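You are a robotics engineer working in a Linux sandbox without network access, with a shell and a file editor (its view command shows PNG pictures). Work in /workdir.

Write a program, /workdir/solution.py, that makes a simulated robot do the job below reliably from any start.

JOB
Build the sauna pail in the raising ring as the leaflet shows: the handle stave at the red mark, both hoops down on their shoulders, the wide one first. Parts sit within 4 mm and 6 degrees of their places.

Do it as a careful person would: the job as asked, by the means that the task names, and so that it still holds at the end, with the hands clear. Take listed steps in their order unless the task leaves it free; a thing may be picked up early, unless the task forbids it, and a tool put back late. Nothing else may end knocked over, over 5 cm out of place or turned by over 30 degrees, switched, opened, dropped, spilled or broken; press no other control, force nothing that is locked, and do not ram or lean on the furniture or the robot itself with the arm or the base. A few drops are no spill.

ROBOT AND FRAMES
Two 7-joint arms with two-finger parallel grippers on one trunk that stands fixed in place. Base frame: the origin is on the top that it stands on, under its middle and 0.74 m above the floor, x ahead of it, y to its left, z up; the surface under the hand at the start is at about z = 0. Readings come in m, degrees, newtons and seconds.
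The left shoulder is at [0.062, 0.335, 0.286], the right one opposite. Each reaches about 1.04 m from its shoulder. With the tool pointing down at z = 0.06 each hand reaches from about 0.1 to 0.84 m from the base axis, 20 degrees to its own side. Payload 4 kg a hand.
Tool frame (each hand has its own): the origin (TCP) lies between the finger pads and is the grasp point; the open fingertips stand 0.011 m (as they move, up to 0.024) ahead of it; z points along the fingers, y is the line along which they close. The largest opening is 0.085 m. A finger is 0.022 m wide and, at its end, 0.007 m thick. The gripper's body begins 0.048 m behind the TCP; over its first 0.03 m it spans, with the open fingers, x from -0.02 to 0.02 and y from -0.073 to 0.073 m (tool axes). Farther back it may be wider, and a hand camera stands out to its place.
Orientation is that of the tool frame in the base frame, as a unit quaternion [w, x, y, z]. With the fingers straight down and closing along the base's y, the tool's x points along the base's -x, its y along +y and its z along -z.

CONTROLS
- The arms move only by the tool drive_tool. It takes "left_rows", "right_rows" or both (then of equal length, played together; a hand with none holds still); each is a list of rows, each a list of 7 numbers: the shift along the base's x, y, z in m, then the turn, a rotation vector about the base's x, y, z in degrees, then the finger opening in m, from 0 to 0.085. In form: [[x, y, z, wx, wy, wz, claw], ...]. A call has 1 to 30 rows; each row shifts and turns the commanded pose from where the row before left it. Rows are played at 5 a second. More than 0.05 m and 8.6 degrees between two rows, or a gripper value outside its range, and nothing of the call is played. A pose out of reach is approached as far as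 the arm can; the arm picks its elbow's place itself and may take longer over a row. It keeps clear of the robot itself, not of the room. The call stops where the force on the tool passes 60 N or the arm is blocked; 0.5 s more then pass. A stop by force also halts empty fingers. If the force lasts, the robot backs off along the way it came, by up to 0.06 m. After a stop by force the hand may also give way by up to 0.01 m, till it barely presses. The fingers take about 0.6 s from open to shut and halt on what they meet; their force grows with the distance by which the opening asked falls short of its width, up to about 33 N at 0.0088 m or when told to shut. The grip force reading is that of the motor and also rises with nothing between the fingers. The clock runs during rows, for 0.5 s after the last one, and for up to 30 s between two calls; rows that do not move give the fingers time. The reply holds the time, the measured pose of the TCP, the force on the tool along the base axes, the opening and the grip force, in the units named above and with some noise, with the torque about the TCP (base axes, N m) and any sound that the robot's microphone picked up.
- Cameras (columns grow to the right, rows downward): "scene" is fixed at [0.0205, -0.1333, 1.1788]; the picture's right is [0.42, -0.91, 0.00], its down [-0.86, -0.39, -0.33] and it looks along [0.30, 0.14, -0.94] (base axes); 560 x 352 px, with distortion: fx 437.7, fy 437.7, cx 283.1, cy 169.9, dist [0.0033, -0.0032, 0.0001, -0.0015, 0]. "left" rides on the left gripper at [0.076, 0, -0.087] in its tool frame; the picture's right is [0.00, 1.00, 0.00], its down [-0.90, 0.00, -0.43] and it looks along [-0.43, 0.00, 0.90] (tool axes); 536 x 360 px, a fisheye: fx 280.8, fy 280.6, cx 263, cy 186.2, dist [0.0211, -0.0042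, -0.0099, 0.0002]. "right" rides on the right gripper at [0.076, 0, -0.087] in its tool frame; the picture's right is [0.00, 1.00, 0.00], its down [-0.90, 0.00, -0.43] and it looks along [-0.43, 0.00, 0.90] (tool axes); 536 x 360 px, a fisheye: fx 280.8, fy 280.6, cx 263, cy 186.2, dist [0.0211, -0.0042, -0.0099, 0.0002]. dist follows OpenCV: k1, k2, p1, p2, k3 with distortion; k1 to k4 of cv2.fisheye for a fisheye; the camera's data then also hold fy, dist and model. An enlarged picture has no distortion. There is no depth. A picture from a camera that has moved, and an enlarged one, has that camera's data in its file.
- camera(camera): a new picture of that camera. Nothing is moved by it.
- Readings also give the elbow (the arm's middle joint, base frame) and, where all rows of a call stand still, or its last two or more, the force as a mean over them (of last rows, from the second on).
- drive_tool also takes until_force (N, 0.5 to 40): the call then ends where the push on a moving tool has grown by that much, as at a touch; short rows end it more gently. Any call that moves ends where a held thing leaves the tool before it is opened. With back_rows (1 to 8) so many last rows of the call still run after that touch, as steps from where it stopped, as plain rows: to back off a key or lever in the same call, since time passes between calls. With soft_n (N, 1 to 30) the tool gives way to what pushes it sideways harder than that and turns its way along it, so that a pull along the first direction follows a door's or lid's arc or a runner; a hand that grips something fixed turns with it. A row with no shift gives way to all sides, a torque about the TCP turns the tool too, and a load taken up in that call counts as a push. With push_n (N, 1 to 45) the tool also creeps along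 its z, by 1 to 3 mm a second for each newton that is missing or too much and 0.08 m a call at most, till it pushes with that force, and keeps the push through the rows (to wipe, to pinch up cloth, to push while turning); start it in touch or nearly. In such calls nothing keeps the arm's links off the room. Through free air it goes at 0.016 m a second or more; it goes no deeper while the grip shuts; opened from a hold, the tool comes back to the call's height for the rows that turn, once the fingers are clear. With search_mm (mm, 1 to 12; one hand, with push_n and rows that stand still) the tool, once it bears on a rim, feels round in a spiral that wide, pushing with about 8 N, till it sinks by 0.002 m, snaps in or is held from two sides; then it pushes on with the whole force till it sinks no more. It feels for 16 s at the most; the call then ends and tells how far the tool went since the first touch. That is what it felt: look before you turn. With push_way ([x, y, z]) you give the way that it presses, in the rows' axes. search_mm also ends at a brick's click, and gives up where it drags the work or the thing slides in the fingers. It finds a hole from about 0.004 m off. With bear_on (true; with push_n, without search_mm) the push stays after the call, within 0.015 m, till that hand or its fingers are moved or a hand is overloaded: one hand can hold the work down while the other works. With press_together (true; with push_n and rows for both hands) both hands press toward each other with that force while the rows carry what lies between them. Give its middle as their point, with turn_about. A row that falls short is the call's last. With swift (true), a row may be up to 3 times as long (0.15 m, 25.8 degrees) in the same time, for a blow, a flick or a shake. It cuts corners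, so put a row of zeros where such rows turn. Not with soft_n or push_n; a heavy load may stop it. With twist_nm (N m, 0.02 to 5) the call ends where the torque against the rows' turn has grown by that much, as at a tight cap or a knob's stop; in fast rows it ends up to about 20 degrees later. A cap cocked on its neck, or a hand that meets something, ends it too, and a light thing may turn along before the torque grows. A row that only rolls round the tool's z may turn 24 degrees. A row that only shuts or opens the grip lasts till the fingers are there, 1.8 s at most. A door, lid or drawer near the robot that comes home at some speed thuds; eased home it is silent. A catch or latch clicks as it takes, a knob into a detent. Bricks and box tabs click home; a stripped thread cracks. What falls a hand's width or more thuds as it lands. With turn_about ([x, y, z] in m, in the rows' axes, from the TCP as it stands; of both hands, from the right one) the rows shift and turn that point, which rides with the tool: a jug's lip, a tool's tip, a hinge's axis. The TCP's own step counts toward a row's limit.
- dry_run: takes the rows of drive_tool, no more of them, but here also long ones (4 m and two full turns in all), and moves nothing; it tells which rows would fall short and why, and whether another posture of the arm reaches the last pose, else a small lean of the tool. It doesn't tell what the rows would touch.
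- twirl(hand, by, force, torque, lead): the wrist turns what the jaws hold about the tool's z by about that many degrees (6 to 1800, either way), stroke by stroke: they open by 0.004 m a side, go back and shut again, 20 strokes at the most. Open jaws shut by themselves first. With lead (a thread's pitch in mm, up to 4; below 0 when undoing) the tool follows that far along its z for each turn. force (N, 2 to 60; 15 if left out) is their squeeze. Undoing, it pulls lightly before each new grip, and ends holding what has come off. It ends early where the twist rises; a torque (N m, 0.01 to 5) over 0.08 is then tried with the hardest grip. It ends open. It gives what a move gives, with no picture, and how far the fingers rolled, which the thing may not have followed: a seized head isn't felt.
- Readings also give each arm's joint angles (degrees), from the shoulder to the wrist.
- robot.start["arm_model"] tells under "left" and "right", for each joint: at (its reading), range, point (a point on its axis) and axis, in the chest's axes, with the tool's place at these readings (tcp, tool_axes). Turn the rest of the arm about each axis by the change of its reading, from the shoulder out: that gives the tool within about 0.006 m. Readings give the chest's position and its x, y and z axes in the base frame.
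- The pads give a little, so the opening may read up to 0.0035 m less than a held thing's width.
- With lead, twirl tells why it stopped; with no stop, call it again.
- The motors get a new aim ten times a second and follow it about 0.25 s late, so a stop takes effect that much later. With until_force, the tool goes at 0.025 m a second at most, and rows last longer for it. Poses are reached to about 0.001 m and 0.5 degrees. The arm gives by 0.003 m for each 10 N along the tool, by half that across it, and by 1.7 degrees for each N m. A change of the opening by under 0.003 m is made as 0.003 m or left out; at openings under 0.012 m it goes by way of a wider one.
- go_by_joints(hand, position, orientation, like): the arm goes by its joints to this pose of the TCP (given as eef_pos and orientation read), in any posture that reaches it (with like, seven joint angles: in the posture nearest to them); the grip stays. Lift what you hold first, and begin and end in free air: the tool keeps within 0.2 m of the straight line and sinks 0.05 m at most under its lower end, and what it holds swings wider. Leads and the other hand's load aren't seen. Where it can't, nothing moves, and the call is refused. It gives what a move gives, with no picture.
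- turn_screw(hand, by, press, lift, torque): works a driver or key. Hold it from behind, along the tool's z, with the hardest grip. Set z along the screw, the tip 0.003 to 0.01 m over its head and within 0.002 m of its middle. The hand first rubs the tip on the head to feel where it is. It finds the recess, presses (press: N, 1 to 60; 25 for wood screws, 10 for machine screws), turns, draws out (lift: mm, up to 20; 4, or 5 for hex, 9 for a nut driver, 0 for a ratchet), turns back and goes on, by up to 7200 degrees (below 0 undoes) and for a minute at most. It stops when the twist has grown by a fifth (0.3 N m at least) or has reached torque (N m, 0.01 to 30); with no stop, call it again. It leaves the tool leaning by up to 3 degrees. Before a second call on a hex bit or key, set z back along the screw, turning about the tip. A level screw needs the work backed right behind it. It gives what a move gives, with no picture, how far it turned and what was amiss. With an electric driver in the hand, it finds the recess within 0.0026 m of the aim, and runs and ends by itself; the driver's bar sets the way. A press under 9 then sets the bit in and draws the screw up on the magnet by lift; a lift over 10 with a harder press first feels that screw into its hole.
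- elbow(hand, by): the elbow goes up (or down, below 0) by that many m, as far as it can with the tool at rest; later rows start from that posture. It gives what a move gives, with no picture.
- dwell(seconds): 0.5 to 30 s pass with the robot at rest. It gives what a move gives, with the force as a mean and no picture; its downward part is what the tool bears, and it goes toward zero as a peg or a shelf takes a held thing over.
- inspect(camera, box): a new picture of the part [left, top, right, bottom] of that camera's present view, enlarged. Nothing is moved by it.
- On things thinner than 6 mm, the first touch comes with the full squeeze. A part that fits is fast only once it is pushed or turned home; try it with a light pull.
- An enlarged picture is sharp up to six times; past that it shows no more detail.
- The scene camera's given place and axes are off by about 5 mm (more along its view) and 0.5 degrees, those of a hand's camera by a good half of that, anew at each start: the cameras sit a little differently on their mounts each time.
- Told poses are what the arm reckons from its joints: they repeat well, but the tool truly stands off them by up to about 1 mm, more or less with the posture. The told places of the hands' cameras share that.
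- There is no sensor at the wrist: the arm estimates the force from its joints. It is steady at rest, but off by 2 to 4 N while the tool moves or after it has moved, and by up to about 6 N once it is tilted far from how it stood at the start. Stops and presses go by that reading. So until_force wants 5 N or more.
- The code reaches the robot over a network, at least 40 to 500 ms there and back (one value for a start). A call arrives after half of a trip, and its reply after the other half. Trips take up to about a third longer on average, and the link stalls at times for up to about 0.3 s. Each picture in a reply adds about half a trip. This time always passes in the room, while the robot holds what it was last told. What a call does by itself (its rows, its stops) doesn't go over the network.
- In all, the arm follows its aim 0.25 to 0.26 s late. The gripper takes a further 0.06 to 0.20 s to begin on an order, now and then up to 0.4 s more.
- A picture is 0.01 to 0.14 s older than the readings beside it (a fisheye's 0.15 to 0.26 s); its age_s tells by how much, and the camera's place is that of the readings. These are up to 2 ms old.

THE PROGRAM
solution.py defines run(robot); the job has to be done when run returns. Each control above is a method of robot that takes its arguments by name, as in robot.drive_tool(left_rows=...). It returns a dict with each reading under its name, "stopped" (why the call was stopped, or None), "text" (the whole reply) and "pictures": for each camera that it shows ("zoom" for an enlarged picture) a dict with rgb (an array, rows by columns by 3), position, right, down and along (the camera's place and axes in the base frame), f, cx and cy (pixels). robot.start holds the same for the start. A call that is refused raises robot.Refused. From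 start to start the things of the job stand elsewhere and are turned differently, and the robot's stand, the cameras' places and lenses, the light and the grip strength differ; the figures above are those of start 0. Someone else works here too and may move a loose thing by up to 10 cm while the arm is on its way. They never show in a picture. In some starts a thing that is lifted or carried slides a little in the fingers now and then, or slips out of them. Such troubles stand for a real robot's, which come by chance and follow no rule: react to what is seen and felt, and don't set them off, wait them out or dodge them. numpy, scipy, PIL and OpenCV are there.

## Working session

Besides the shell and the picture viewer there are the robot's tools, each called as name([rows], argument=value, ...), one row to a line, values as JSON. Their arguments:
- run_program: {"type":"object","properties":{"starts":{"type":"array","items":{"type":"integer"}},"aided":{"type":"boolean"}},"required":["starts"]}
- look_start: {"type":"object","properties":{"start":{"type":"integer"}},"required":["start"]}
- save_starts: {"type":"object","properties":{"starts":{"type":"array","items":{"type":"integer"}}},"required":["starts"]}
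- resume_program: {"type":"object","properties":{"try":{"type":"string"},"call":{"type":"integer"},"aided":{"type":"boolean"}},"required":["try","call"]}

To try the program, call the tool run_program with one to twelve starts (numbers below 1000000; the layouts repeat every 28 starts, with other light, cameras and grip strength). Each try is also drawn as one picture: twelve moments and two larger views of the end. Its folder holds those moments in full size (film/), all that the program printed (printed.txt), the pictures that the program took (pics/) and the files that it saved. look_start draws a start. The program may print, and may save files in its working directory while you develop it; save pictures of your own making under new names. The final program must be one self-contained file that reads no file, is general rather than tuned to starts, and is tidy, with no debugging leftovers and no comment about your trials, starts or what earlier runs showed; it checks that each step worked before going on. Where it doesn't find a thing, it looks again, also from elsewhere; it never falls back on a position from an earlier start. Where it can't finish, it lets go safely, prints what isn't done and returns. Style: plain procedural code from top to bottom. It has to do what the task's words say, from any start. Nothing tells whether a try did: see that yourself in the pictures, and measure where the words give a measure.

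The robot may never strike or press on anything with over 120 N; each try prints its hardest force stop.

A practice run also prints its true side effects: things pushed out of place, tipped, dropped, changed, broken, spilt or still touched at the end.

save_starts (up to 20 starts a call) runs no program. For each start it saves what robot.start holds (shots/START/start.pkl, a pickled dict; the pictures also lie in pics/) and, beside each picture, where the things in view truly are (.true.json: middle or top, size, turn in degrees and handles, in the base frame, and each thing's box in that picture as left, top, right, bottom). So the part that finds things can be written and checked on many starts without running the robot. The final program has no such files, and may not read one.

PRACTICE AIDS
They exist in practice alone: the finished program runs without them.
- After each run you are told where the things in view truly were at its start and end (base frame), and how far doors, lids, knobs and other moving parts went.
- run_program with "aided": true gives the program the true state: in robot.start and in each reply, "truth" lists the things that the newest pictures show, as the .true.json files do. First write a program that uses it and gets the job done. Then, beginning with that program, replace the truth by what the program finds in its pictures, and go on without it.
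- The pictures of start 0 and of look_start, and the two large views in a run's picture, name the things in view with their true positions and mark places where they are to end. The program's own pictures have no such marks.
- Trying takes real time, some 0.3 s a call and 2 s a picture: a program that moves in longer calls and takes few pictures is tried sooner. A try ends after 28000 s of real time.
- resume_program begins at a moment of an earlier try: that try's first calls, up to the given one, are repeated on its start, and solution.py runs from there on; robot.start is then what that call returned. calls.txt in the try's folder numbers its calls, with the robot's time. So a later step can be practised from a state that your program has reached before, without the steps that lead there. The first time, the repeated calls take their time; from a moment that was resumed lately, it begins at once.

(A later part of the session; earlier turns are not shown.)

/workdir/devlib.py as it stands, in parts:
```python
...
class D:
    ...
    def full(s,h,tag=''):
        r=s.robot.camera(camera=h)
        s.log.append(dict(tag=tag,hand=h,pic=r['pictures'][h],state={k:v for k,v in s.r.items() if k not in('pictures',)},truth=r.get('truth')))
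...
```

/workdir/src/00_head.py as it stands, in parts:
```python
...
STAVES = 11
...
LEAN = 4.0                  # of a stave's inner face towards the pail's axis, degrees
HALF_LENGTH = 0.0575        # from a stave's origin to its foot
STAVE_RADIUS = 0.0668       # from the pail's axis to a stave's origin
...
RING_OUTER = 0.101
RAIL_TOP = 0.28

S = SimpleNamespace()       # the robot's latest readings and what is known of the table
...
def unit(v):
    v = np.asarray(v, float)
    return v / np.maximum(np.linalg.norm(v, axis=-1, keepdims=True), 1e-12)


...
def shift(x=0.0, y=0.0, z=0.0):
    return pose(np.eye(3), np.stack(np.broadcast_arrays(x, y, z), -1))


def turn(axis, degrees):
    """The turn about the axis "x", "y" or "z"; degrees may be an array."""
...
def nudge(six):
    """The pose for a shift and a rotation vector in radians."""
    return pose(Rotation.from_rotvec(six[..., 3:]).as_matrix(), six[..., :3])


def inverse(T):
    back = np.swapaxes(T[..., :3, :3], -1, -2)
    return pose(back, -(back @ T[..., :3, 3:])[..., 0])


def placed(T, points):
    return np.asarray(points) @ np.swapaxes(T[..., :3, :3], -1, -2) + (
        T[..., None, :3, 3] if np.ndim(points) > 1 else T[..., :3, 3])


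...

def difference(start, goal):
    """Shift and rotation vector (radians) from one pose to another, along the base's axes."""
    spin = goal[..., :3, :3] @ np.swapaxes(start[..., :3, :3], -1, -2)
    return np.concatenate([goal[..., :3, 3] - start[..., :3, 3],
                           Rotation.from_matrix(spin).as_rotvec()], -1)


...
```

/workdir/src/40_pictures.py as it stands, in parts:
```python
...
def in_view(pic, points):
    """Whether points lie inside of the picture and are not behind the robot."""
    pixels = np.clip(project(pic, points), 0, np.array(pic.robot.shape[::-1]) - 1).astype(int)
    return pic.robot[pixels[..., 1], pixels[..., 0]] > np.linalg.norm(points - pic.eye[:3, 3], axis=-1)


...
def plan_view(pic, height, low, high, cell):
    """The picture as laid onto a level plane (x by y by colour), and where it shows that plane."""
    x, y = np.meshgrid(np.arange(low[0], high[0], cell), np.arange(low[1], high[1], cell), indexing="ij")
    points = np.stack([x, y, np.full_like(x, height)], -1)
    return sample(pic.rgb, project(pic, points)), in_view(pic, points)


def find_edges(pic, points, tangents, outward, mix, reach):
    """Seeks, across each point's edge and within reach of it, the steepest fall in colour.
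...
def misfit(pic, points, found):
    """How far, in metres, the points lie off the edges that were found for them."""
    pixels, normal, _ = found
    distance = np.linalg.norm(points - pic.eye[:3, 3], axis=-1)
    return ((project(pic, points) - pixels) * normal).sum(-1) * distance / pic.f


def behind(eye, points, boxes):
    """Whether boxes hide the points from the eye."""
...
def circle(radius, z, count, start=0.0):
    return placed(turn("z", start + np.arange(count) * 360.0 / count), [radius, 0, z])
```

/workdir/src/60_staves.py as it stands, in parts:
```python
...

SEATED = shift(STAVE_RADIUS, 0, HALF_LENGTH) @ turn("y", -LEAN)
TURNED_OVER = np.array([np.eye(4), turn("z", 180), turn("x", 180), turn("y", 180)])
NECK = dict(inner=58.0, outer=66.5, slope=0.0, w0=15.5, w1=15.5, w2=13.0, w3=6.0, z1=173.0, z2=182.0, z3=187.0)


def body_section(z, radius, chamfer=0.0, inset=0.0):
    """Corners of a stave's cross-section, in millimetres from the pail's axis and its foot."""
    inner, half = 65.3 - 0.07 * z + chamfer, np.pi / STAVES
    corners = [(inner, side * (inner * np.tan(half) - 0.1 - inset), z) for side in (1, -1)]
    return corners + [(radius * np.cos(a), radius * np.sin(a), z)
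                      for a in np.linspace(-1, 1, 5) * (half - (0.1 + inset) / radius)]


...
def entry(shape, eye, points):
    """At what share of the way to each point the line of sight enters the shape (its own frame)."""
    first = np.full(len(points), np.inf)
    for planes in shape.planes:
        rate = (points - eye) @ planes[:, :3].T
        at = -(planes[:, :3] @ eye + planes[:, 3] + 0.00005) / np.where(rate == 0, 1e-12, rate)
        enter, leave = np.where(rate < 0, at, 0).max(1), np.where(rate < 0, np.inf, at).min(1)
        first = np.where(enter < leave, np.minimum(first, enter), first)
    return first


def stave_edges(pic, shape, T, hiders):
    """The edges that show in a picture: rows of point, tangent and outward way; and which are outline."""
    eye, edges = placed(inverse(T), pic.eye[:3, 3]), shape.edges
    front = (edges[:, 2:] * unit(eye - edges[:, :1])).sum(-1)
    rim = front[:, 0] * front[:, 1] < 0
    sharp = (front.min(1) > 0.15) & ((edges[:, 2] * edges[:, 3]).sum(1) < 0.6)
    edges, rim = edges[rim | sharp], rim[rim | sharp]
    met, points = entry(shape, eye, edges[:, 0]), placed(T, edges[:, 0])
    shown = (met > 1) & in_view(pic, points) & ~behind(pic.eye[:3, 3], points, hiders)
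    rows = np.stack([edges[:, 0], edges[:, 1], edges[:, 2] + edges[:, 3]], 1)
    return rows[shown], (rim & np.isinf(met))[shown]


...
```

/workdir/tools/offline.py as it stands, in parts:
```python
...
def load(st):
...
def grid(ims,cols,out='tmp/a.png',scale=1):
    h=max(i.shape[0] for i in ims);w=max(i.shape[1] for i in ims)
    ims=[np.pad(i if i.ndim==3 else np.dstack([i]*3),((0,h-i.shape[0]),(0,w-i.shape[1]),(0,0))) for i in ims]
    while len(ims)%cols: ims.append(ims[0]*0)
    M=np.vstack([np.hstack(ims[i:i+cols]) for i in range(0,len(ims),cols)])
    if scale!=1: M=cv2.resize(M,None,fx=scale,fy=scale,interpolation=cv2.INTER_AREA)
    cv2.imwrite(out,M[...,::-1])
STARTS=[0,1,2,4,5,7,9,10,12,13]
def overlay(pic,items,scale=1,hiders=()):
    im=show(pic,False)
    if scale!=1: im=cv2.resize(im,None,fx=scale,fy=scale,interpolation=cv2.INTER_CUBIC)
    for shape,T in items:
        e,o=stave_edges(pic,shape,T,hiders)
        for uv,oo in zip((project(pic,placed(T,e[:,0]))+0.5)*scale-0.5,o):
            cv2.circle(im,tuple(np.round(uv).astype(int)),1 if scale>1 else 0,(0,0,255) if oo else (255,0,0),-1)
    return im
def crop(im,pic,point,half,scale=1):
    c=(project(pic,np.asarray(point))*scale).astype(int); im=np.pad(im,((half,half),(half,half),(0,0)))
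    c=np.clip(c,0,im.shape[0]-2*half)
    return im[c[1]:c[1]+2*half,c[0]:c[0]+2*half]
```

View /workdir/tmp/a.png

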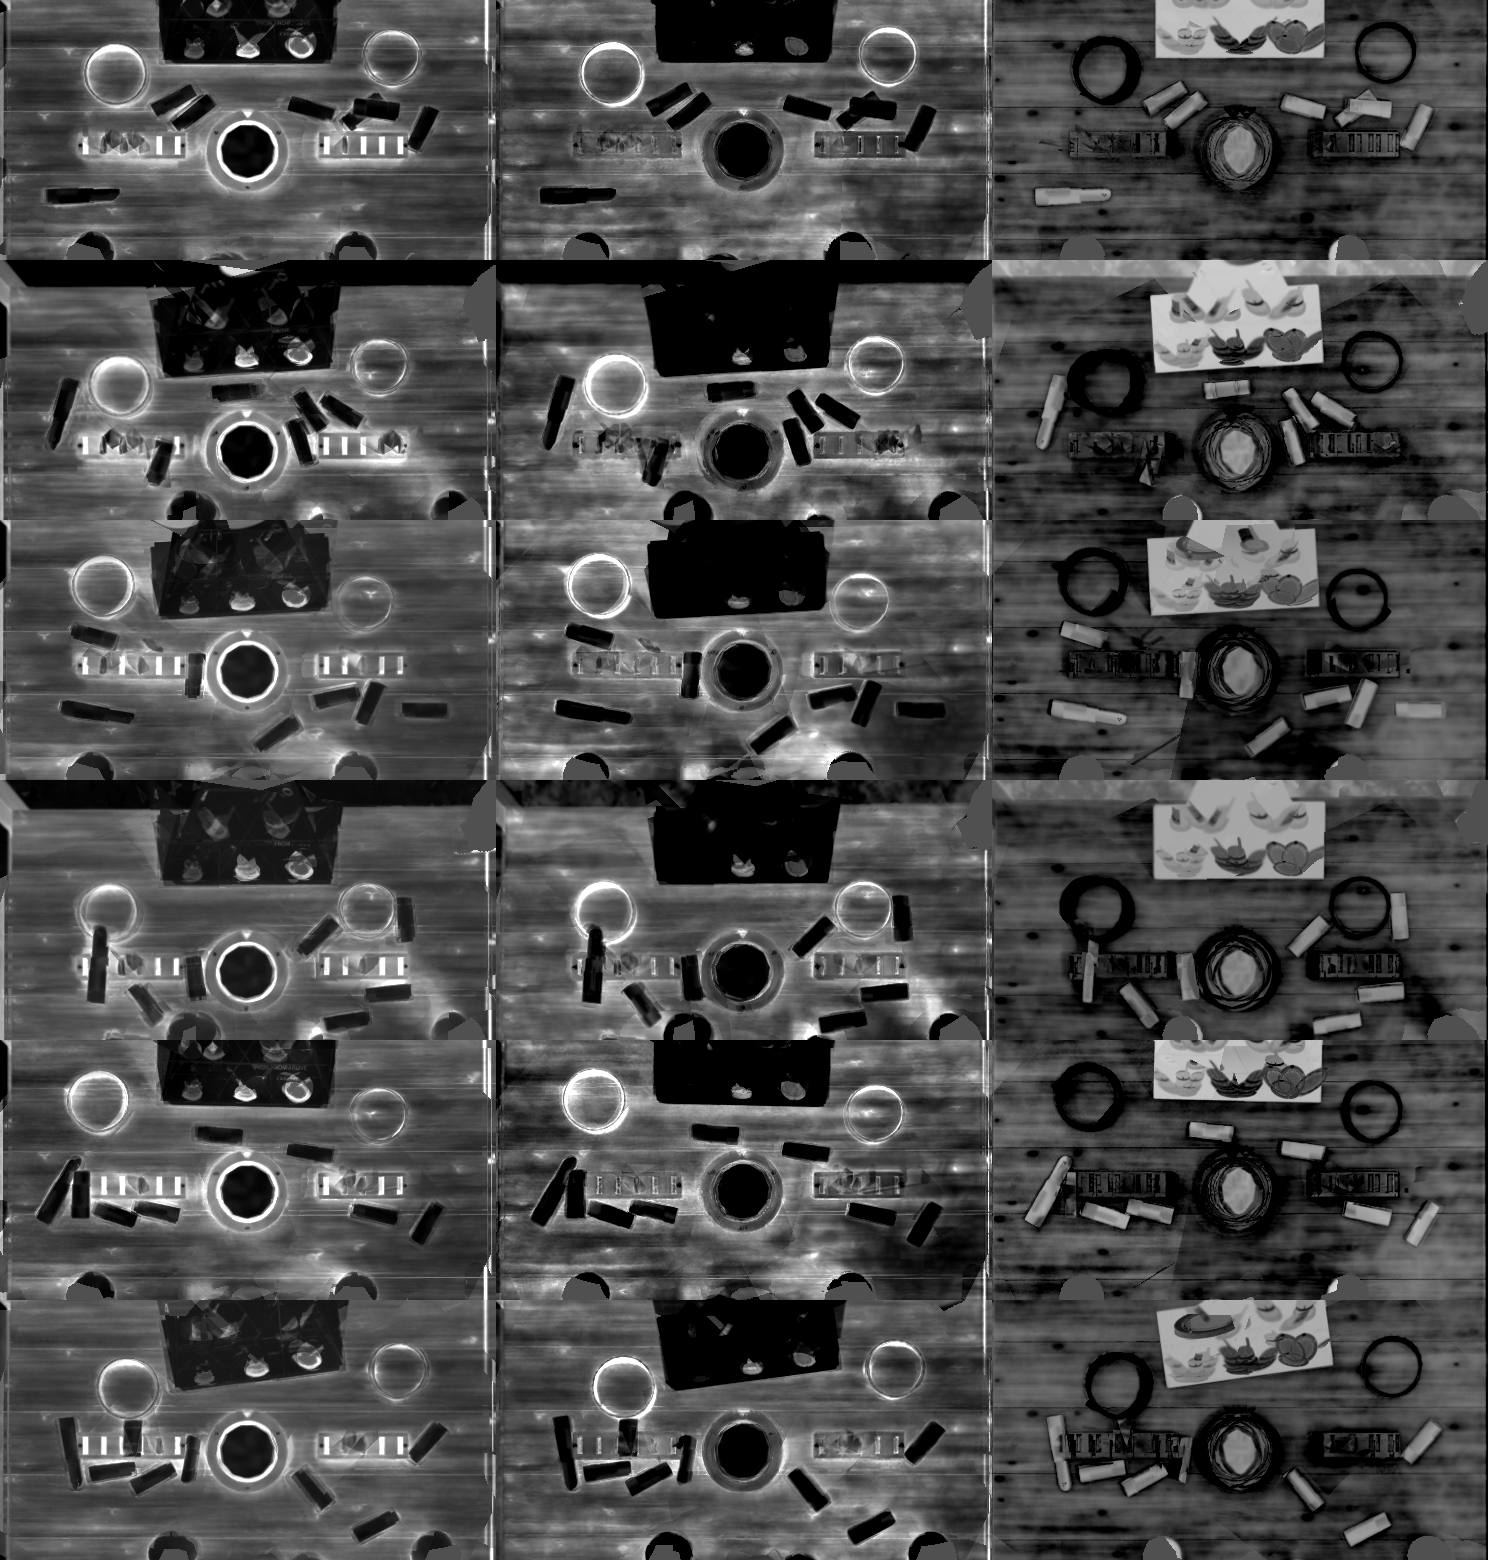

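```bash
cd /workdir && rm src/60_staves.py && cat > src/60_shapes.py <<'E'
# ---------------------------------------------------------------- the parts' shapes
# A stave's frame has z along its inner face from foot to top, and x pointing out of the pail.
# A hoop's frame lies in its middle, with z along its axis.

def solid(pieces, boxes, mix):
    """A shape from the corners of its convex pieces: their planes, and points along its edges.

    Each edge point comes with its tangent and its two faces' normals. The boxes stand in for the
    shape in clearances, and mix is the blend of colour channels in which it outshines the table."""
    planes, edges = [], []
    for corners in pieces:
        hull = ConvexHull(corners)
        planes.append(np.unique(hull.equations.round(7), axis=0))
        for face, k in np.argwhere(hull.neighbors > np.arange(len(hull.neighbors))[:, None]):
            normals = hull.equations[[face, hull.neighbors[face, k]], :3]
            a, b = corners[np.delete(hull.simplices[face], k)]
            count = int(np.linalg.norm(b - a) / 0.003 + 0.3) * int(normals[0] @ normals[1] < 0.999)
            edges += [[a + (b - a) * (n + 0.5) / count, unit(b - a), *normals] for n in range(count)]
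    edges = np.array(edges)
    touched = sum((edges[:, 0] @ p[:, :3].T + p[:, 3]).max(1) < 0.0001 for p in planes)
    return SimpleNamespace(planes=planes, edges=edges[touched < 2], corners=np.vstack(pieces),
                           boxes=boxes, mix=np.array(mix))


def body_section(z, radius, inset=0.0):
    """Corners of a stave's cross-section, in millimetres from the pail's axis and its foot."""
    inner, half = 65.3 - 0.07 * z, np.pi / STAVES
    corners = [(inner, side * (inner * np.tan(half) - 0.1 - inset), z) for side in (1, -1)]
    return corners + [(radius * np.cos(a), radius * np.sin(a), z)
                      for a in np.linspace(-1, 1, 5) * (half - (0.1 + inset) / radius)]


def neck_section(z, half_width):
    inner = 57.2 - 0.04 * (z - 115)
    return [(inner + depth, side * half_width * flare, z) for depth, flare in ((0, 1), (7.6, 1.14)) for side in (1, -1)]


def stave_shape(handle):
    pieces = [body_section(0, 74.4, 2.0) + body_section(3.5, 76.5) + body_section(30, 76.5),
              body_section(30, 74.4) + body_section(84, 71.7),
              body_section(84, 69.2) + body_section(112, 67.5) + body_section(115, 65.3, 0.8)]
    boxes = [(shift(0.001, 0, -0.0155), np.array([0.0065, 0.0208, 0.042])),
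             (shift(-0.0005, 0, 0.042), np.array([0.005, 0.0178, 0.0155]))]
    if handle:
        pieces.append(neck_section(115, 14) + neck_section(172.5, 14.2) + neck_section(182.5, 11.5)
                      + neck_section(187.3, 6.3))
        boxes.append((shift(-0.0005, 0, 0.094), np.array([0.005, 0.0152, 0.0365])))
    return solid([placed(inverse(SEATED), np.array(piece) / 1000) for piece in pieces], boxes, [0.2, 0.3, 0.5])


def hoop_shape(radius, height):
    section = [(r, 0, z) for r in (radius - HOOP_WALL, radius) for z in (-height / 2, height / 2)]
    corners = placed(turn("z", np.linspace(0, 360, 33)), section)
    boxes = [(turn("z", angle) @ shift(radius - 0.002), np.array([0.0022, radius * 0.2, height / 2]))
             for angle in np.arange(0, 360, 22.5)]
    return solid(np.concatenate([corners[:-1], corners[1:]], 1), boxes, [0.9, 0, -0.9])


def boxes_of(part, T=None):
    return [((part.pose if T is None else T) @ where, half) for where, half in part.shape.boxes]


# ---------------------------------------------------------------- fitting shapes to pictures

def entry(shape, eye, points):
    """At what share of the way to each point the line of sight enters the shape (its own frame)."""
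    first = np.full(len(points), np.inf)
    for planes in shape.planes:
        rate = planes[:, :3] @ (points - eye).T
        at = -(planes[:, :3] @ eye + planes[:, 3] + 0.00005)[:, None] / np.where(rate == 0, 1e-12, rate)
        enter, leave = np.where(rate < 0, at, 0).max(0), np.where(rate < 0, np.inf, at).min(0)
        first = np.where(enter < leave, np.minimum(first, enter), first)
    return first


def shown_edges(pic, shape, T, hiders):
    """The edges that show in a picture: rows of point, tangent and outward way; and which are outline."""
    eye, edges = placed(inverse(T), pic.eye[:3, 3]), shape.edges
    front = (edges[:, 2:] * unit(eye - edges[:, :1])).sum(-1)
    rim = front[:, 0] * front[:, 1] < 0
    sharp = (front.min(1) > 0.15) & ((edges[:, 2] * edges[:, 3]).sum(1) < 0.6)
    edges, rim = edges[rim | sharp], rim[rim | sharp]
    met, points = entry(shape, eye, edges[:, 0]), placed(T, edges[:, 0])
    shown = (met > 1) & in_view(pic, points) & ~behind(pic.eye[:3, 3], points, hiders)
    rows = np.stack([edges[:, 0], edges[:, 1], edges[:, 2] + edges[:, 3]], 1)
    return rows[shown], (rim & np.isinf(met))[shown]


def align(pics, shape, guess, reaches, hiders=(), slack=(0.01, 0.3)):
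    """Draws a shape's pose to the edges within reach in the pictures; returns it with the share met.

    Slack tells how far it may have shifted and turned from the guess."""
    stiffness, moved = np.diag(np.repeat(0.001 / np.array(slack), 3)**2), np.zeros(6)
    for reach in reaches:
        rates, errors, weights = [np.zeros((0, 6))], [[]], [[]]
        for pic in pics:
            edges, outline = shown_edges(pic, shape, guess, hiders)
            if len(edges):
                points, spin = placed(guess, edges[:, 0]), guess[:3, :3]
                found = find_edges(pic, points, edges[:, 1] @ spin.T, edges[:, 2] @ spin.T,
                                   np.outer(outline & (reach > 0.0025), shape.mix), reach)
                error = misfit(pic, points, found)
                slope = np.stack([misfit(pic, points + 1e-5 * way, found) - error for way in spin.T], 1) / 1e-5
                rates.append(np.c_[slope, np.cross(edges[:, 0], slope)])
                errors.append(error)
                weights.append(np.clip(found[2] / 0.1, 0, 1) * np.where(outline | (reach < 0.0025), 1, 0.2))
        rates, errors, weights = np.vstack(rates), np.concatenate(errors), np.concatenate(weights)
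        step = np.zeros(6)
        for _ in range(4):
            trust = rates.T * weights / (1 + ((errors + rates @ step) / (0.4 * reach))**2)
            step = -np.linalg.solve(trust @ rates + stiffness, trust @ errors + stiffness @ moved)
        guess, moved = guess @ nudge(step), moved + step
    return guess, np.sum(weights * np.exp(-((errors + rates @ step) / (0.5 * reach))**2)) / (len(errors) + 20)


def fit(pics, shape, guesses, hiders=(), finest=0.001, tries=6):
    """The best alignment from any of the guesses, shaken a few times out of false matches."""
    reaches = [r for r in (0.006, 0.004, 0.003, 0.002, 0.0015) if r > finest] + [finest]
    fits = [align(pics, shape, guess, reaches, hiders) for guess in guesses]
    for k in range(tries):
        fits.sort(key=lambda result: -result[1])
        second = k % 3 == 1 and len(fits) > 1
        jolt = nudge(S.random.normal(0, [0.0025, 0.0007, 0.002, 0.01, 0.03, 0.07]))
        fits[second] = max(fits[second], align(pics, shape, fits[second][0] @ jolt, reaches[2:], hiders),
                           key=lambda result: result[1])
    return max(fits, key=lambda result: result[1])
E
python3 - <<'E'
s=open('/workdir/src/00_head.py').read()
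s=s.replace("RAIL_TOP = 0.28\n","RACK_TOP = 0.026\nHOOP_WALL = 0.0025\nRAIL_TOP = 0.28\n")
s+='''SEATED = shift(STAVE_RADIUS, 0, HALF_LENGTH) @ turn("y", -LEAN)
TURNED_OVER = np.array([np.eye(4), turn("z", 180), turn("x", 180), turn("y", 180)])


'''
open('/workdir/src/00_head.py','w').write(s)
E
cat > src/65_spot.py <<'E'
# ---------------------------------------------------------------- surveying the table

def tints(pics, mix, height, low, high, cell):
    """For each picture, a plan of a blend of log colours against the table's; NaN where not shown."""
    plans = []
    for pic in pics:
        plan, shown = plan_view(pic, height, low, high, cell)
        table = np.median(np.log(pic.rgb[::5, ::5] + 0.02) @ mix)
        plans.append(np.where(shown, np.log(plan + 0.02) @ np.float32(mix) - table, np.nan))
    return np.array(plans, np.float32)


def mean_plan(plans):
    return np.nansum(plans, 0) / np.maximum(np.isfinite(plans).sum(0), 1.5)


def least_plan(plans):
    return np.nan_to_num(np.fmin.reduce(plans))


def locate(zones, size, headings, low, cell, least):
    """Scores and level poses of a pattern: zones(x, y) lists plans with a weight and a mask each."""
    x, y = (np.indices([2 * int(size / cell) + 1] * 2) - int(size / cell)) * cell
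    scores, poses = [], []
    for T in turn("z", headings):
        score = sum(cv2.filter2D(plan, -1, weight * mask / mask.sum(), borderType=cv2.BORDER_CONSTANT)
                    for plan, weight, mask in zones(x * T[0, 0] + y * T[1, 0], x * T[0, 1] + y * T[1, 1]))
        peaks = (score > least) & (score == cv2.dilate(score, np.ones((9, 9))))
        scores.append(score[peaks])
        poses.append(shift(*(low + cell * np.argwhere(peaks)).T) @ T)
    return np.concatenate(scores), np.concatenate(poses)


def best_apart(scores, poses, distance):
    """The poses from the best score down, without near repeats."""
    kept, order = [], np.argsort(-scores)
    while len(order):
        kept.append(poses[order[0]])
        near = np.linalg.norm(poses[order, :2, 3] - kept[-1][:2, 3], axis=1) < distance
        order = order[~(near & (np.abs(poses[order, :3, 2] @ kept[-1][:3, 2]) > 0.9))]
    return kept


def spot_leaflet(pics, low, high):
    """Boxes round the leaflet, a white board that leans back from its foot; none if not seen."""
    white = least_plan(tints(pics, [-1, 0, 1], 0.0, low, high, 0.004)).clip(0, 0.4)

    def zones(x, y):
        board = (x > 0) & (x < 0.03) & (np.abs(y) < 0.21)
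        return [(white, 1, board), (white, -0.7, (x < 0) & (x > -0.02) & (np.abs(y) < 0.21)),
                (white, -0.3, (x > 0) & (x < 0.03) & (np.abs(y) < 0.23) & ~board)]

    feet = best_apart(*locate(zones, 0.235, np.arange(-45.0, 45.0, 1.5), low, 0.004, 0.2), 1.0)
    return [box for foot in feet[:1]
            for box in ((foot @ turn("y", 30) @ shift(0.03, 0, 0.153), np.array([0.032, 0.213, 0.155])),
                        (foot @ shift(0.14, 0, 0.1), np.array([0.06, 0.213, 0.1])))]


def spot_rack(pics, slots, low, high):
    """The box of a dark rack with this many slots, in a list; none if not seen."""
    cell, length = 0.0015, 0.023 * slots - 0.004
    plans = tints(pics, [0, 1, 0], RACK_TOP, low, high, cell).clip(-1.5, 0.0)
    dark, pale = least_plan(plans), -least_plan(-plans)

    def zones(x, y):
        body = (np.abs(x) < 0.032) & (np.abs(y) < length)
        slot = body & (np.abs(x) < 0.0225) & (np.abs((y + length + 0.004) % 0.046 - 0.023) < 0.007)
        return [(pale, 0.5, (np.abs(x) < 0.038) & (np.abs(y) < length + 0.012) & ~body), (dark, -1, slot),
                (dark.clip(-1.5, -0.5) - pale.clip(-0.5, 0), 0.5, body & ~slot)]

    racks = best_apart(*locate(zones, 0.155, np.arange(-90.0, 90.0, 3.0), low, cell, 0.3), 1.0)
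    for rough in racks[:1]:
        racks = best_apart(*locate(zones, 0.155, heading(rough) + np.arange(-2, 2.1, 0.5), low, cell, 0.3), 1.0)
    return [(rack @ shift(z=RACK_TOP / 2), np.array([0.032, length, RACK_TOP / 2])) for rack in racks[:1]]


def hoop_guesses(pics, hoop, low, high):
    """Rough poses of copper-red rings of this hoop's size on the table."""
    radius, _, half_height = hoop.corners.max(0)
    red = mean_plan(tints(pics, [1, 0, -1], half_height, low, high, 0.002)).clip(-0.2, 0.6)

    def zones(x, y):
        off = np.abs(np.hypot(x, y) - radius + 0.001)
        return [(red, 1, off < 0.003), (red, -1, (off > 0.007) & (off < 0.013))]

    return [T @ shift(z=half_height) for T in best_apart(*locate(zones, 0.095, [0.0], low, 0.002, 0.05), 0.03)]


def lying_guesses(pics, low, high):
    """Rough poses of pale boards of a stave's size that lie or lean within these bounds."""
    cell, rise, border = 0.003, 0.008, 24
    low, high = low - border * cell, high + border * cell
    slopes, pale = [], []
    for height in 0.01 + rise * np.arange(10):
        plans = tints(pics, [0, 0, 1], height, low, high, cell)
        slope = np.stack(np.gradient(ndimage.gaussian_filter(plans, (0, 0.7, 0.7)), axis=(1, 2)), -1)
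        slopes.append(mean_plan(slope / np.sqrt((slope**2).sum(-1, keepdims=True) + 0.08**2)))
        pale.append(mean_plan(plans))
    slopes, pale = np.array(slopes, np.float32).reshape(-1, 2), np.array(pale, np.float32)
    likely = ndimage.uniform_filter(pale[:6], (1, 7, 7)).max(0) > 0.05
    cells = np.argwhere(likely[border:-border, border:-border]) + border
    strides = np.array([pale.shape[2], 1, pale[0].size])
    along, across = np.outer(np.linspace(-1, 1, 7), [0, 0, 0.048]), np.outer([-1, 0, 1], [0, 0.011, 0])
    sides = [(along + [0, 0.0195 * s, 0], (0, s, 0)) for s in (1, -1)]
    sides += [(across + [0, 0, 0.057 * s], (0, 0, s)) for s in (1, -1)]

    def spots(points):
        steps = np.round((points - [0, 0, 0.01]) / [cell, cell, rise]).astype(int)
        return (steps @ strides)[:, None] + cells @ strides[:2]

    scores, poses = [], []
    for pitch, height in ((0, 0.01), (0, 0.02), (0, 0.035), (10, 0.019), (10, 0.035), (19, 0.028),
                          (20, 0.043), (28, 0.036), (37, 0.043)):
        for T in shift(z=height) @ turn("z", np.arange(0, 360 if pitch else 180, 7.5)) @ turn("y", 90 - pitch):
            falls = [-slopes[spots(placed(T, points))].mean(0) @ unit(T[:2, :3] @ out) for points, out in sides]
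            inside = np.minimum(pale.ravel()[spots(placed(T, along))], 0.3).mean(0)
            score = np.array([0.25, 0.25, 0.15, 0.15]) @ falls + 0.2 * np.minimum(*falls[:2]) + inside - 0.3
            scores.append(score[score > 0.35])
            poses.append(shift(*(low + cell * cells[score > 0.35]).T, -0.004) @ T)
    return best_apart(np.concatenate(scores), np.concatenate(poses), 0.025)


def standing_guesses(pics, low, high):
    """Rough poses of staves whose pale tops show at a stave's height within these bounds."""
    plans = tints(pics, [0, 0, 1], 0.119, low, high, 0.002)
    top = least_plan(plans).clip(-0.2, 0.5) * (np.isfinite(plans).sum(0) > 1)

    def zones(x, y):
        return [(top, 1, (np.abs(x) < 0.003) & (np.abs(y) < 0.015)),
                (top, -0.9, (np.abs(np.abs(x) - 0.0095) < 0.0025) & (np.abs(y) < 0.02))]

    found = locate(zones, 0.025, np.arange(0.0, 180.0, 15.0), low, 0.002, 0.17)
    return [T @ shift(z=0.119 - HALF_LENGTH) for T in best_apart(*found, 0.02)]
E
python3 - <<'E'
s=open('/workdir/src/00_head.py').read()
s=s.replace('''def difference(start, goal):''','''def heading(T):
    """Where a pose's x axis points, in degrees about the vertical."""
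    return np.degrees(np.arctan2(T[..., 1, 0], T[..., 0, 0]))


def difference(start, goal):''')
open('/workdir/src/00_head.py','w').write(s)
E
sed -i 's/stave_edges/shown_edges/' tools/offline.py
cat > tmp/v3.py <<'E'
exec(open('tools/offline.py').read())
H=[hoop_shape(0.0785,0.022),hoop_shape(0.0735,0.014)]
for st in STARTS:
    P,truth=load(st); pics=P['survey']; c=S.ring[:2,3]
    t0=time.time(); L=spot_leaflet(pics,c+[0,-0.4],c+[0.45,0.4]); t1=time.time()
    f=L[1][0]@shift(-0.14+0.096,0,0)
    r1=spot_rack(pics[:3],6,c+[-0.2,0.1],c+[0.2,0.6]); r2=spot_rack(pics[3:],5,c+[-0.2,-0.6],c+[0.2,-0.1]); t2=time.time()
    print(st,'leaf',(f[:2,3]-truth[13]['centre'][:2]).round(3),(heading(f)-90-truth[13]['yaw']).round(1),'racks',[((inverse(S.ring)@r[0][0])[:2,3].round(4),heading(inverse(S.ring)@r[0][0]).round(1)) for r in (r1,r2)],'%.1f %.1f'%(t1-t0,t2-t1))
    for k in (0,1):
        t0=time.time(); g=hoop_guesses(pics,H[k],np.array([0,c[1]-0.62]),np.array([0.75,c[1]+0.62]))
        r=[fit(pics,H[k],[T],finest=0.002,tries=0) for T in g[:3]]
        print('    hoop',k,len(g),[((T[:3,3]-truth[11+k]['centre']).round(4),round(q,2)) for T,q in r],'%.1f'%(time.time()-t0))
E
python3 tmp/v3.py 2>&1 | sed 's/array//g; s/np.float64//g' | tail -40
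```

```text
0 leaf [-0.001  0.001] 0.0 racks [(([0.0137, 0.2905]), (0.7)), (([ 0.0168, -0.291 ]), (0.2))] 0.3 1.9
    hoop 0 10 [(([ 0.0007,  0.0002, -0.0011]), (0.41)), (([ 0.0422, -0.6986, -0.0132]), (0.22)), (([-0.4765, -0.6059,  0.0028]), (0.08))] 0.3
    hoop 1 23 [(([ 0.0018, -0.0008, -0.0025]), (0.37)), (([-0.048 ,  0.6972,  0.0039]), (0.27)), (([-0.0578,  0.5492,  0.0015]), (0.11))] 0.3
1 leaf [-0.001  0.001] -1.0 racks [(([0.0167, 0.2965]), (-0.1)), (([ 0.014, -0.198]), (-1.6))] 0.3 2.0
    hoop 0 21 [(([-0.0009,  0.0013,  0.0004]), (0.31)), (([ 0.045 , -0.6463, -0.0092]), (0.19)), (([-0.1213, -0.5527,  0.0004]), (0.11))] 0.3
    hoop 1 19 [(([ 0.0005,  0.0008, -0.0019]), (0.39)), (([-0.058 ,  0.6503,  0.0081]), (0.23)), (([-0.1798,  0.7209,  0.0052]), (0.11))] 0.3
2 leaf [0.077 0.005] 1.0 racks [(([0.013, 0.289]), (0.0)), (([ 0.0175, -0.2895]), (-0.5))] 0.3 1.9
    hoop 0 25 [(([-0.0011,  0.0002, -0.0016]), (0.39)), (([-0.015 , -0.7077, -0.0118]), (0.21)), (([-0.2015, -0.3562,  0.0045]), (0.11))] 0.3
    hoop 1 23 [(([ 0.    , -0.    , -0.0034]), (0.43)), (([0.004 , 0.7048, 0.0052]), (0.28)), (([-0.1886,  0.3391,  0.0048]), (0.11))] 0.3
4 leaf [ 0.001 -0.001] -0.5 racks [(([0.0164, 0.2905]), (-0.1)), (([ 0.0141, -0.291 ]), (-0.1))] 0.3 2.0
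    hoop 0 17 [(([-0.0004,  0.0004, -0.0033]), (0.38)), (([ 0.0358, -0.6809, -0.0046]), (0.17)), (([-0.1507, -0.0083,  0.0005]), (0.18))] 0.3
    hoop 1 15 [(([-0.0513,  0.6826,  0.0038]), (0.26)), (([-0.0003,  0.0002, -0.0035]), (0.41)), (([-0.1924,  0.6473,  0.0017]), (0.13))] 0.3
5 leaf [-0.001  0.   ] 0.0 racks [(([0.0165, 0.2905]), (-0.1)), (([ 0.0155, -0.291 ]), (-0.1))] 0.4 2.2
    hoop 0 20 [(([ 0.0004,  0.0004, -0.0021]), (0.37)), (([-0.0236, -0.6338, -0.0001]), (0.18)), (([-0.1993, -0.0896,  0.0015]), (0.12))] 0.3
    hoop 1 24 [(([-0.0005, -0.0003, -0.0019]), (0.34)), (([0.0079, 0.6382, 0.0097]), (0.32)), (([-0.1607,  0.3099,  0.0108]), (0.16))] 0.3
7 leaf [ 0.001 -0.002] -0.5 racks [(([0.0163, 0.244 ]), (-0.1)), (([ 0.0157, -0.2895]), (-0.1))] 0.3 2.0
    hoop 0 22 [(([ 0.002 , -0.0004, -0.003 ]), (0.41)), (([-0.0377, -0.7019, -0.0043]), (0.2)), (([-0.0891, -0.3143,  0.0026]), (0.1))] 0.3
    hoop 1 33 [(([ 0.0003,  0.0004, -0.0029]), (0.43)), (([0.0292, 0.7078, 0.0032]), (0.23)), (([-0.0526,  0.1325, -0.0016]), (0.1))] 0.3
9 leaf [0.001 0.001] 0.0 racks [(([0.0143, 0.292 ]), (0.0)), (([ 0.0162, -0.291 ]), (0.0))] 0.4 2.3
    hoop 0 14 [(([ 0.0017,  0.0003, -0.0021]), (0.42)), (([-0.0388, -0.6491, -0.0025]), (0.18)), (([-0.2162, -0.3575,  0.0043]), (0.2))] 0.4
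    hoop 1 19 [(([ 0.001 , -0.0004, -0.0024]), (0.39)), (([0.0367, 0.6577, 0.008 ]), (0.3)), (([-0.4111,  0.1586,  0.0053]), (0.07))] 0.3
10 leaf [ 0.09 -0.  ] -2.0 racks [(([0.0165, 0.2905]), (-0.1)), (([ 0.0155, -0.2895]), (-0.6))] 0.4 2.3
    hoop 0 15 [(([-0.0002, -0.    , -0.0021]), (0.35)), (([-0.0216, -0.7103, -0.0082]), (0.21)), (([-0.1374, -0.537 , -0.0043]), (0.09))] 0.3
    hoop 1 26 [(([ 0.0011,  0.0002, -0.004 ]), (0.41)), (([0.0121, 0.7067, 0.0067]), (0.25)), (([-0.1695,  0.3876,  0.0043]), (0.12))] 0.4
12 leaf [0.003 0.   ] 0.0 racks [(([0.0133, 0.2906]), (0.2)), (([ 0.0168, -0.1994]), (5.2))] 0.4 2.2
    hoop 0 9 [(([ 0.0001,  0.0004, -0.0022]), (0.33)), (([-0.0126, -0.6525, -0.0123]), (0.25)), (([-0.2253, -0.5648,  0.0003]), (0.13))] 0.3
    hoop 1 9 [(([ 0.0006, -0.0002, -0.0022]), (0.43)), (([0.0046, 0.6459, 0.0098]), (0.25)), (([-0.2322,  0.1576, -0.0042]), (0.11))] 0.4
13 leaf [-0.001 -0.   ] 0.0 racks [(([0.0107, 0.2935]), (0.2)), (([ 0.0153, -0.291 ]), (-0.3))] 0.4 2.3
    hoop 0 17 [(([-0.0033,  0.0017, -0.0052]), (0.27)), (([-0.1558, -0.3439,  0.0025]), (0.17)), (([ 0.    , -0.6428, -0.009 ]), (0.21))] 0.4
    hoop 1 18 [(([-0.0016, -0.0013, -0.0025]), (0.37)), (([-0.0062,  0.6518, -0.0014]), (0.23)), (([-0.1555,  0.2998,  0.0095]), (0.17))] 0.3
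```

```bash
cd /workdir && cat > tmp/v8.py <<'E'
exec(open('tools/offline.py').read())
data=[]
for st in STARTS:
    P,truth=load(st)
    if 'close12' in P: data.append((st,P['close12'],shift(*truth[12]['centre'])))
for R in (0.0725,0.073,0.0735):
  for w in (0.002,0.0025,0.003,0.0035):
    HOOP_WALL=w; h=hoop_shape(R,0.014)
    r=[align(p,h,T,(0.003,0.002,0.001,0.0007)) for st,p,T in data]
    print(R,w,np.mean([q for _,q in r]).round(3),np.median([T[2,3] for T,_ in r]).round(4))
HOOP_WALL=0.0025; h=hoop_shape(0.073,0.014); ims=[]
for st,p,T in data[:4]:
    T,q=align(p,h,T,(0.003,0.002,0.001,0.0007)); pic=p[1]
    for a in (0,120,240): ims.append(crop(overlay(pic,[(h,T)],3),pic,placed(T@turn('z',a),[0.07,0,0]),150,3))
grid(ims,6)
E
python3 tmp/v8.py 2>&1 | tail -14
```

```text
0.0725 0.002 0.574 0.0062
0.0725 0.0025 0.424 0.0069
0.0725 0.003 0.317 0.0081
0.0725 0.0035 0.299 0.0087
0.073 0.002 0.48 0.0048
0.073 0.0025 0.4 0.0059
0.073 0.003 0.323 0.0071
0.073 0.0035 0.28 0.0081
0.0735 0.002 0.396 0.0039
0.0735 0.0025 0.372 0.0049
0.0735 0.003 0.324 0.0061
0.0735 0.0035 0.345 0.0076
```

View /workdir/tmp/a.png

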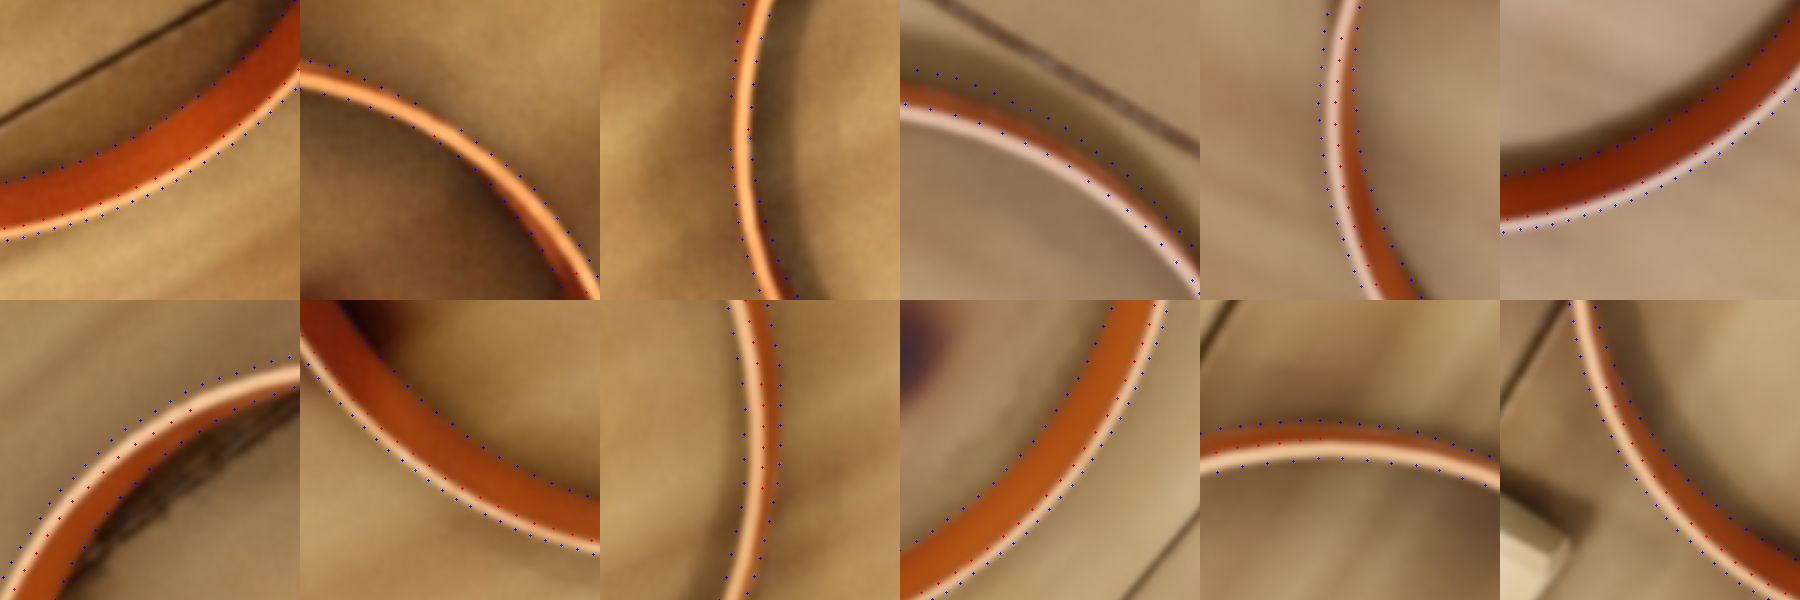

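```bash
cd /workdir && cat > tmp/v8.py <<'E'
exec(open('tools/offline.py').read())
data=[];wide=[]
for st in STARTS:
    P,truth=load(st)
    if 'close12' in P: data.append((st,P['close12'],shift(*truth[12]['centre'])))
    c=np.array(truth[11]['centre'])
    ps=[p for t in P if t.startswith('close') for p in P[t] if in_view(p,circle(0.078,0,20)+c).mean()>0.3]
    if len(ps)>1: wide.append((st,ps,shift(*c)))
print(len(data),len(wide))
for D,Rs,H in ((data,(0.071,0.0715,0.072,0.0725),0.014),(wide,(0.076,0.0765,0.077,0.0775,0.078),0.022)):
 for R in Rs:
  s=''
  for w in (0.0012,0.0015,0.0018,0.0021):
    HOOP_WALL=w; h=hoop_shape(R,H)
    r=[align(p,h,T,(0.002,0.001,0.0007)) for st,p,T in D]
    s+='   w%.1f %.3f z%.1f'%(w*1000,np.mean([q for _,q in r]),1000*np.median([T[2,3] for T,_ in r]))
  print(R,s)
E
python3 tmp/v8.py 2>&1 | tail -14
```

```text
9 6
0.071    w1.2 0.375 z8.0   w1.5 0.409 z8.6   w1.8 0.412 z8.6   w2.1 0.380 z8.5
0.0715    w1.2 0.424 z7.2   w1.5 0.502 z8.1   w1.8 0.514 z8.7   w2.1 0.433 z8.1
0.072    w1.2 0.411 z6.1   w1.5 0.545 z6.8   w1.8 0.632 z7.3   w2.1 0.575 z7.7
0.0725    w1.2 0.383 z5.3   w1.5 0.467 z5.6   w1.8 0.554 z6.0   w2.1 0.560 z6.3
0.076    w1.2 0.323 z10.5   w1.5 0.353 z11.2   w1.8 0.390 z11.4   w2.1 0.387 z11.6
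0.0765    w1.2 0.360 z10.9   w1.5 0.397 z10.8   w1.8 0.427 z11.2   w2.1 0.413 z11.4
0.077    w1.2 0.371 z10.5   w1.5 0.435 z10.7   w1.8 0.472 z10.9   w2.1 0.456 z11.1
0.0775    w1.2 0.329 z9.7   w1.5 0.416 z10.2   w1.8 0.465 z10.4   w2.1 0.476 z10.7
0.078    w1.2 0.306 z9.3   w1.5 0.334 z9.4   w1.8 0.402 z9.6   w2.1 0.429 z10.1
```

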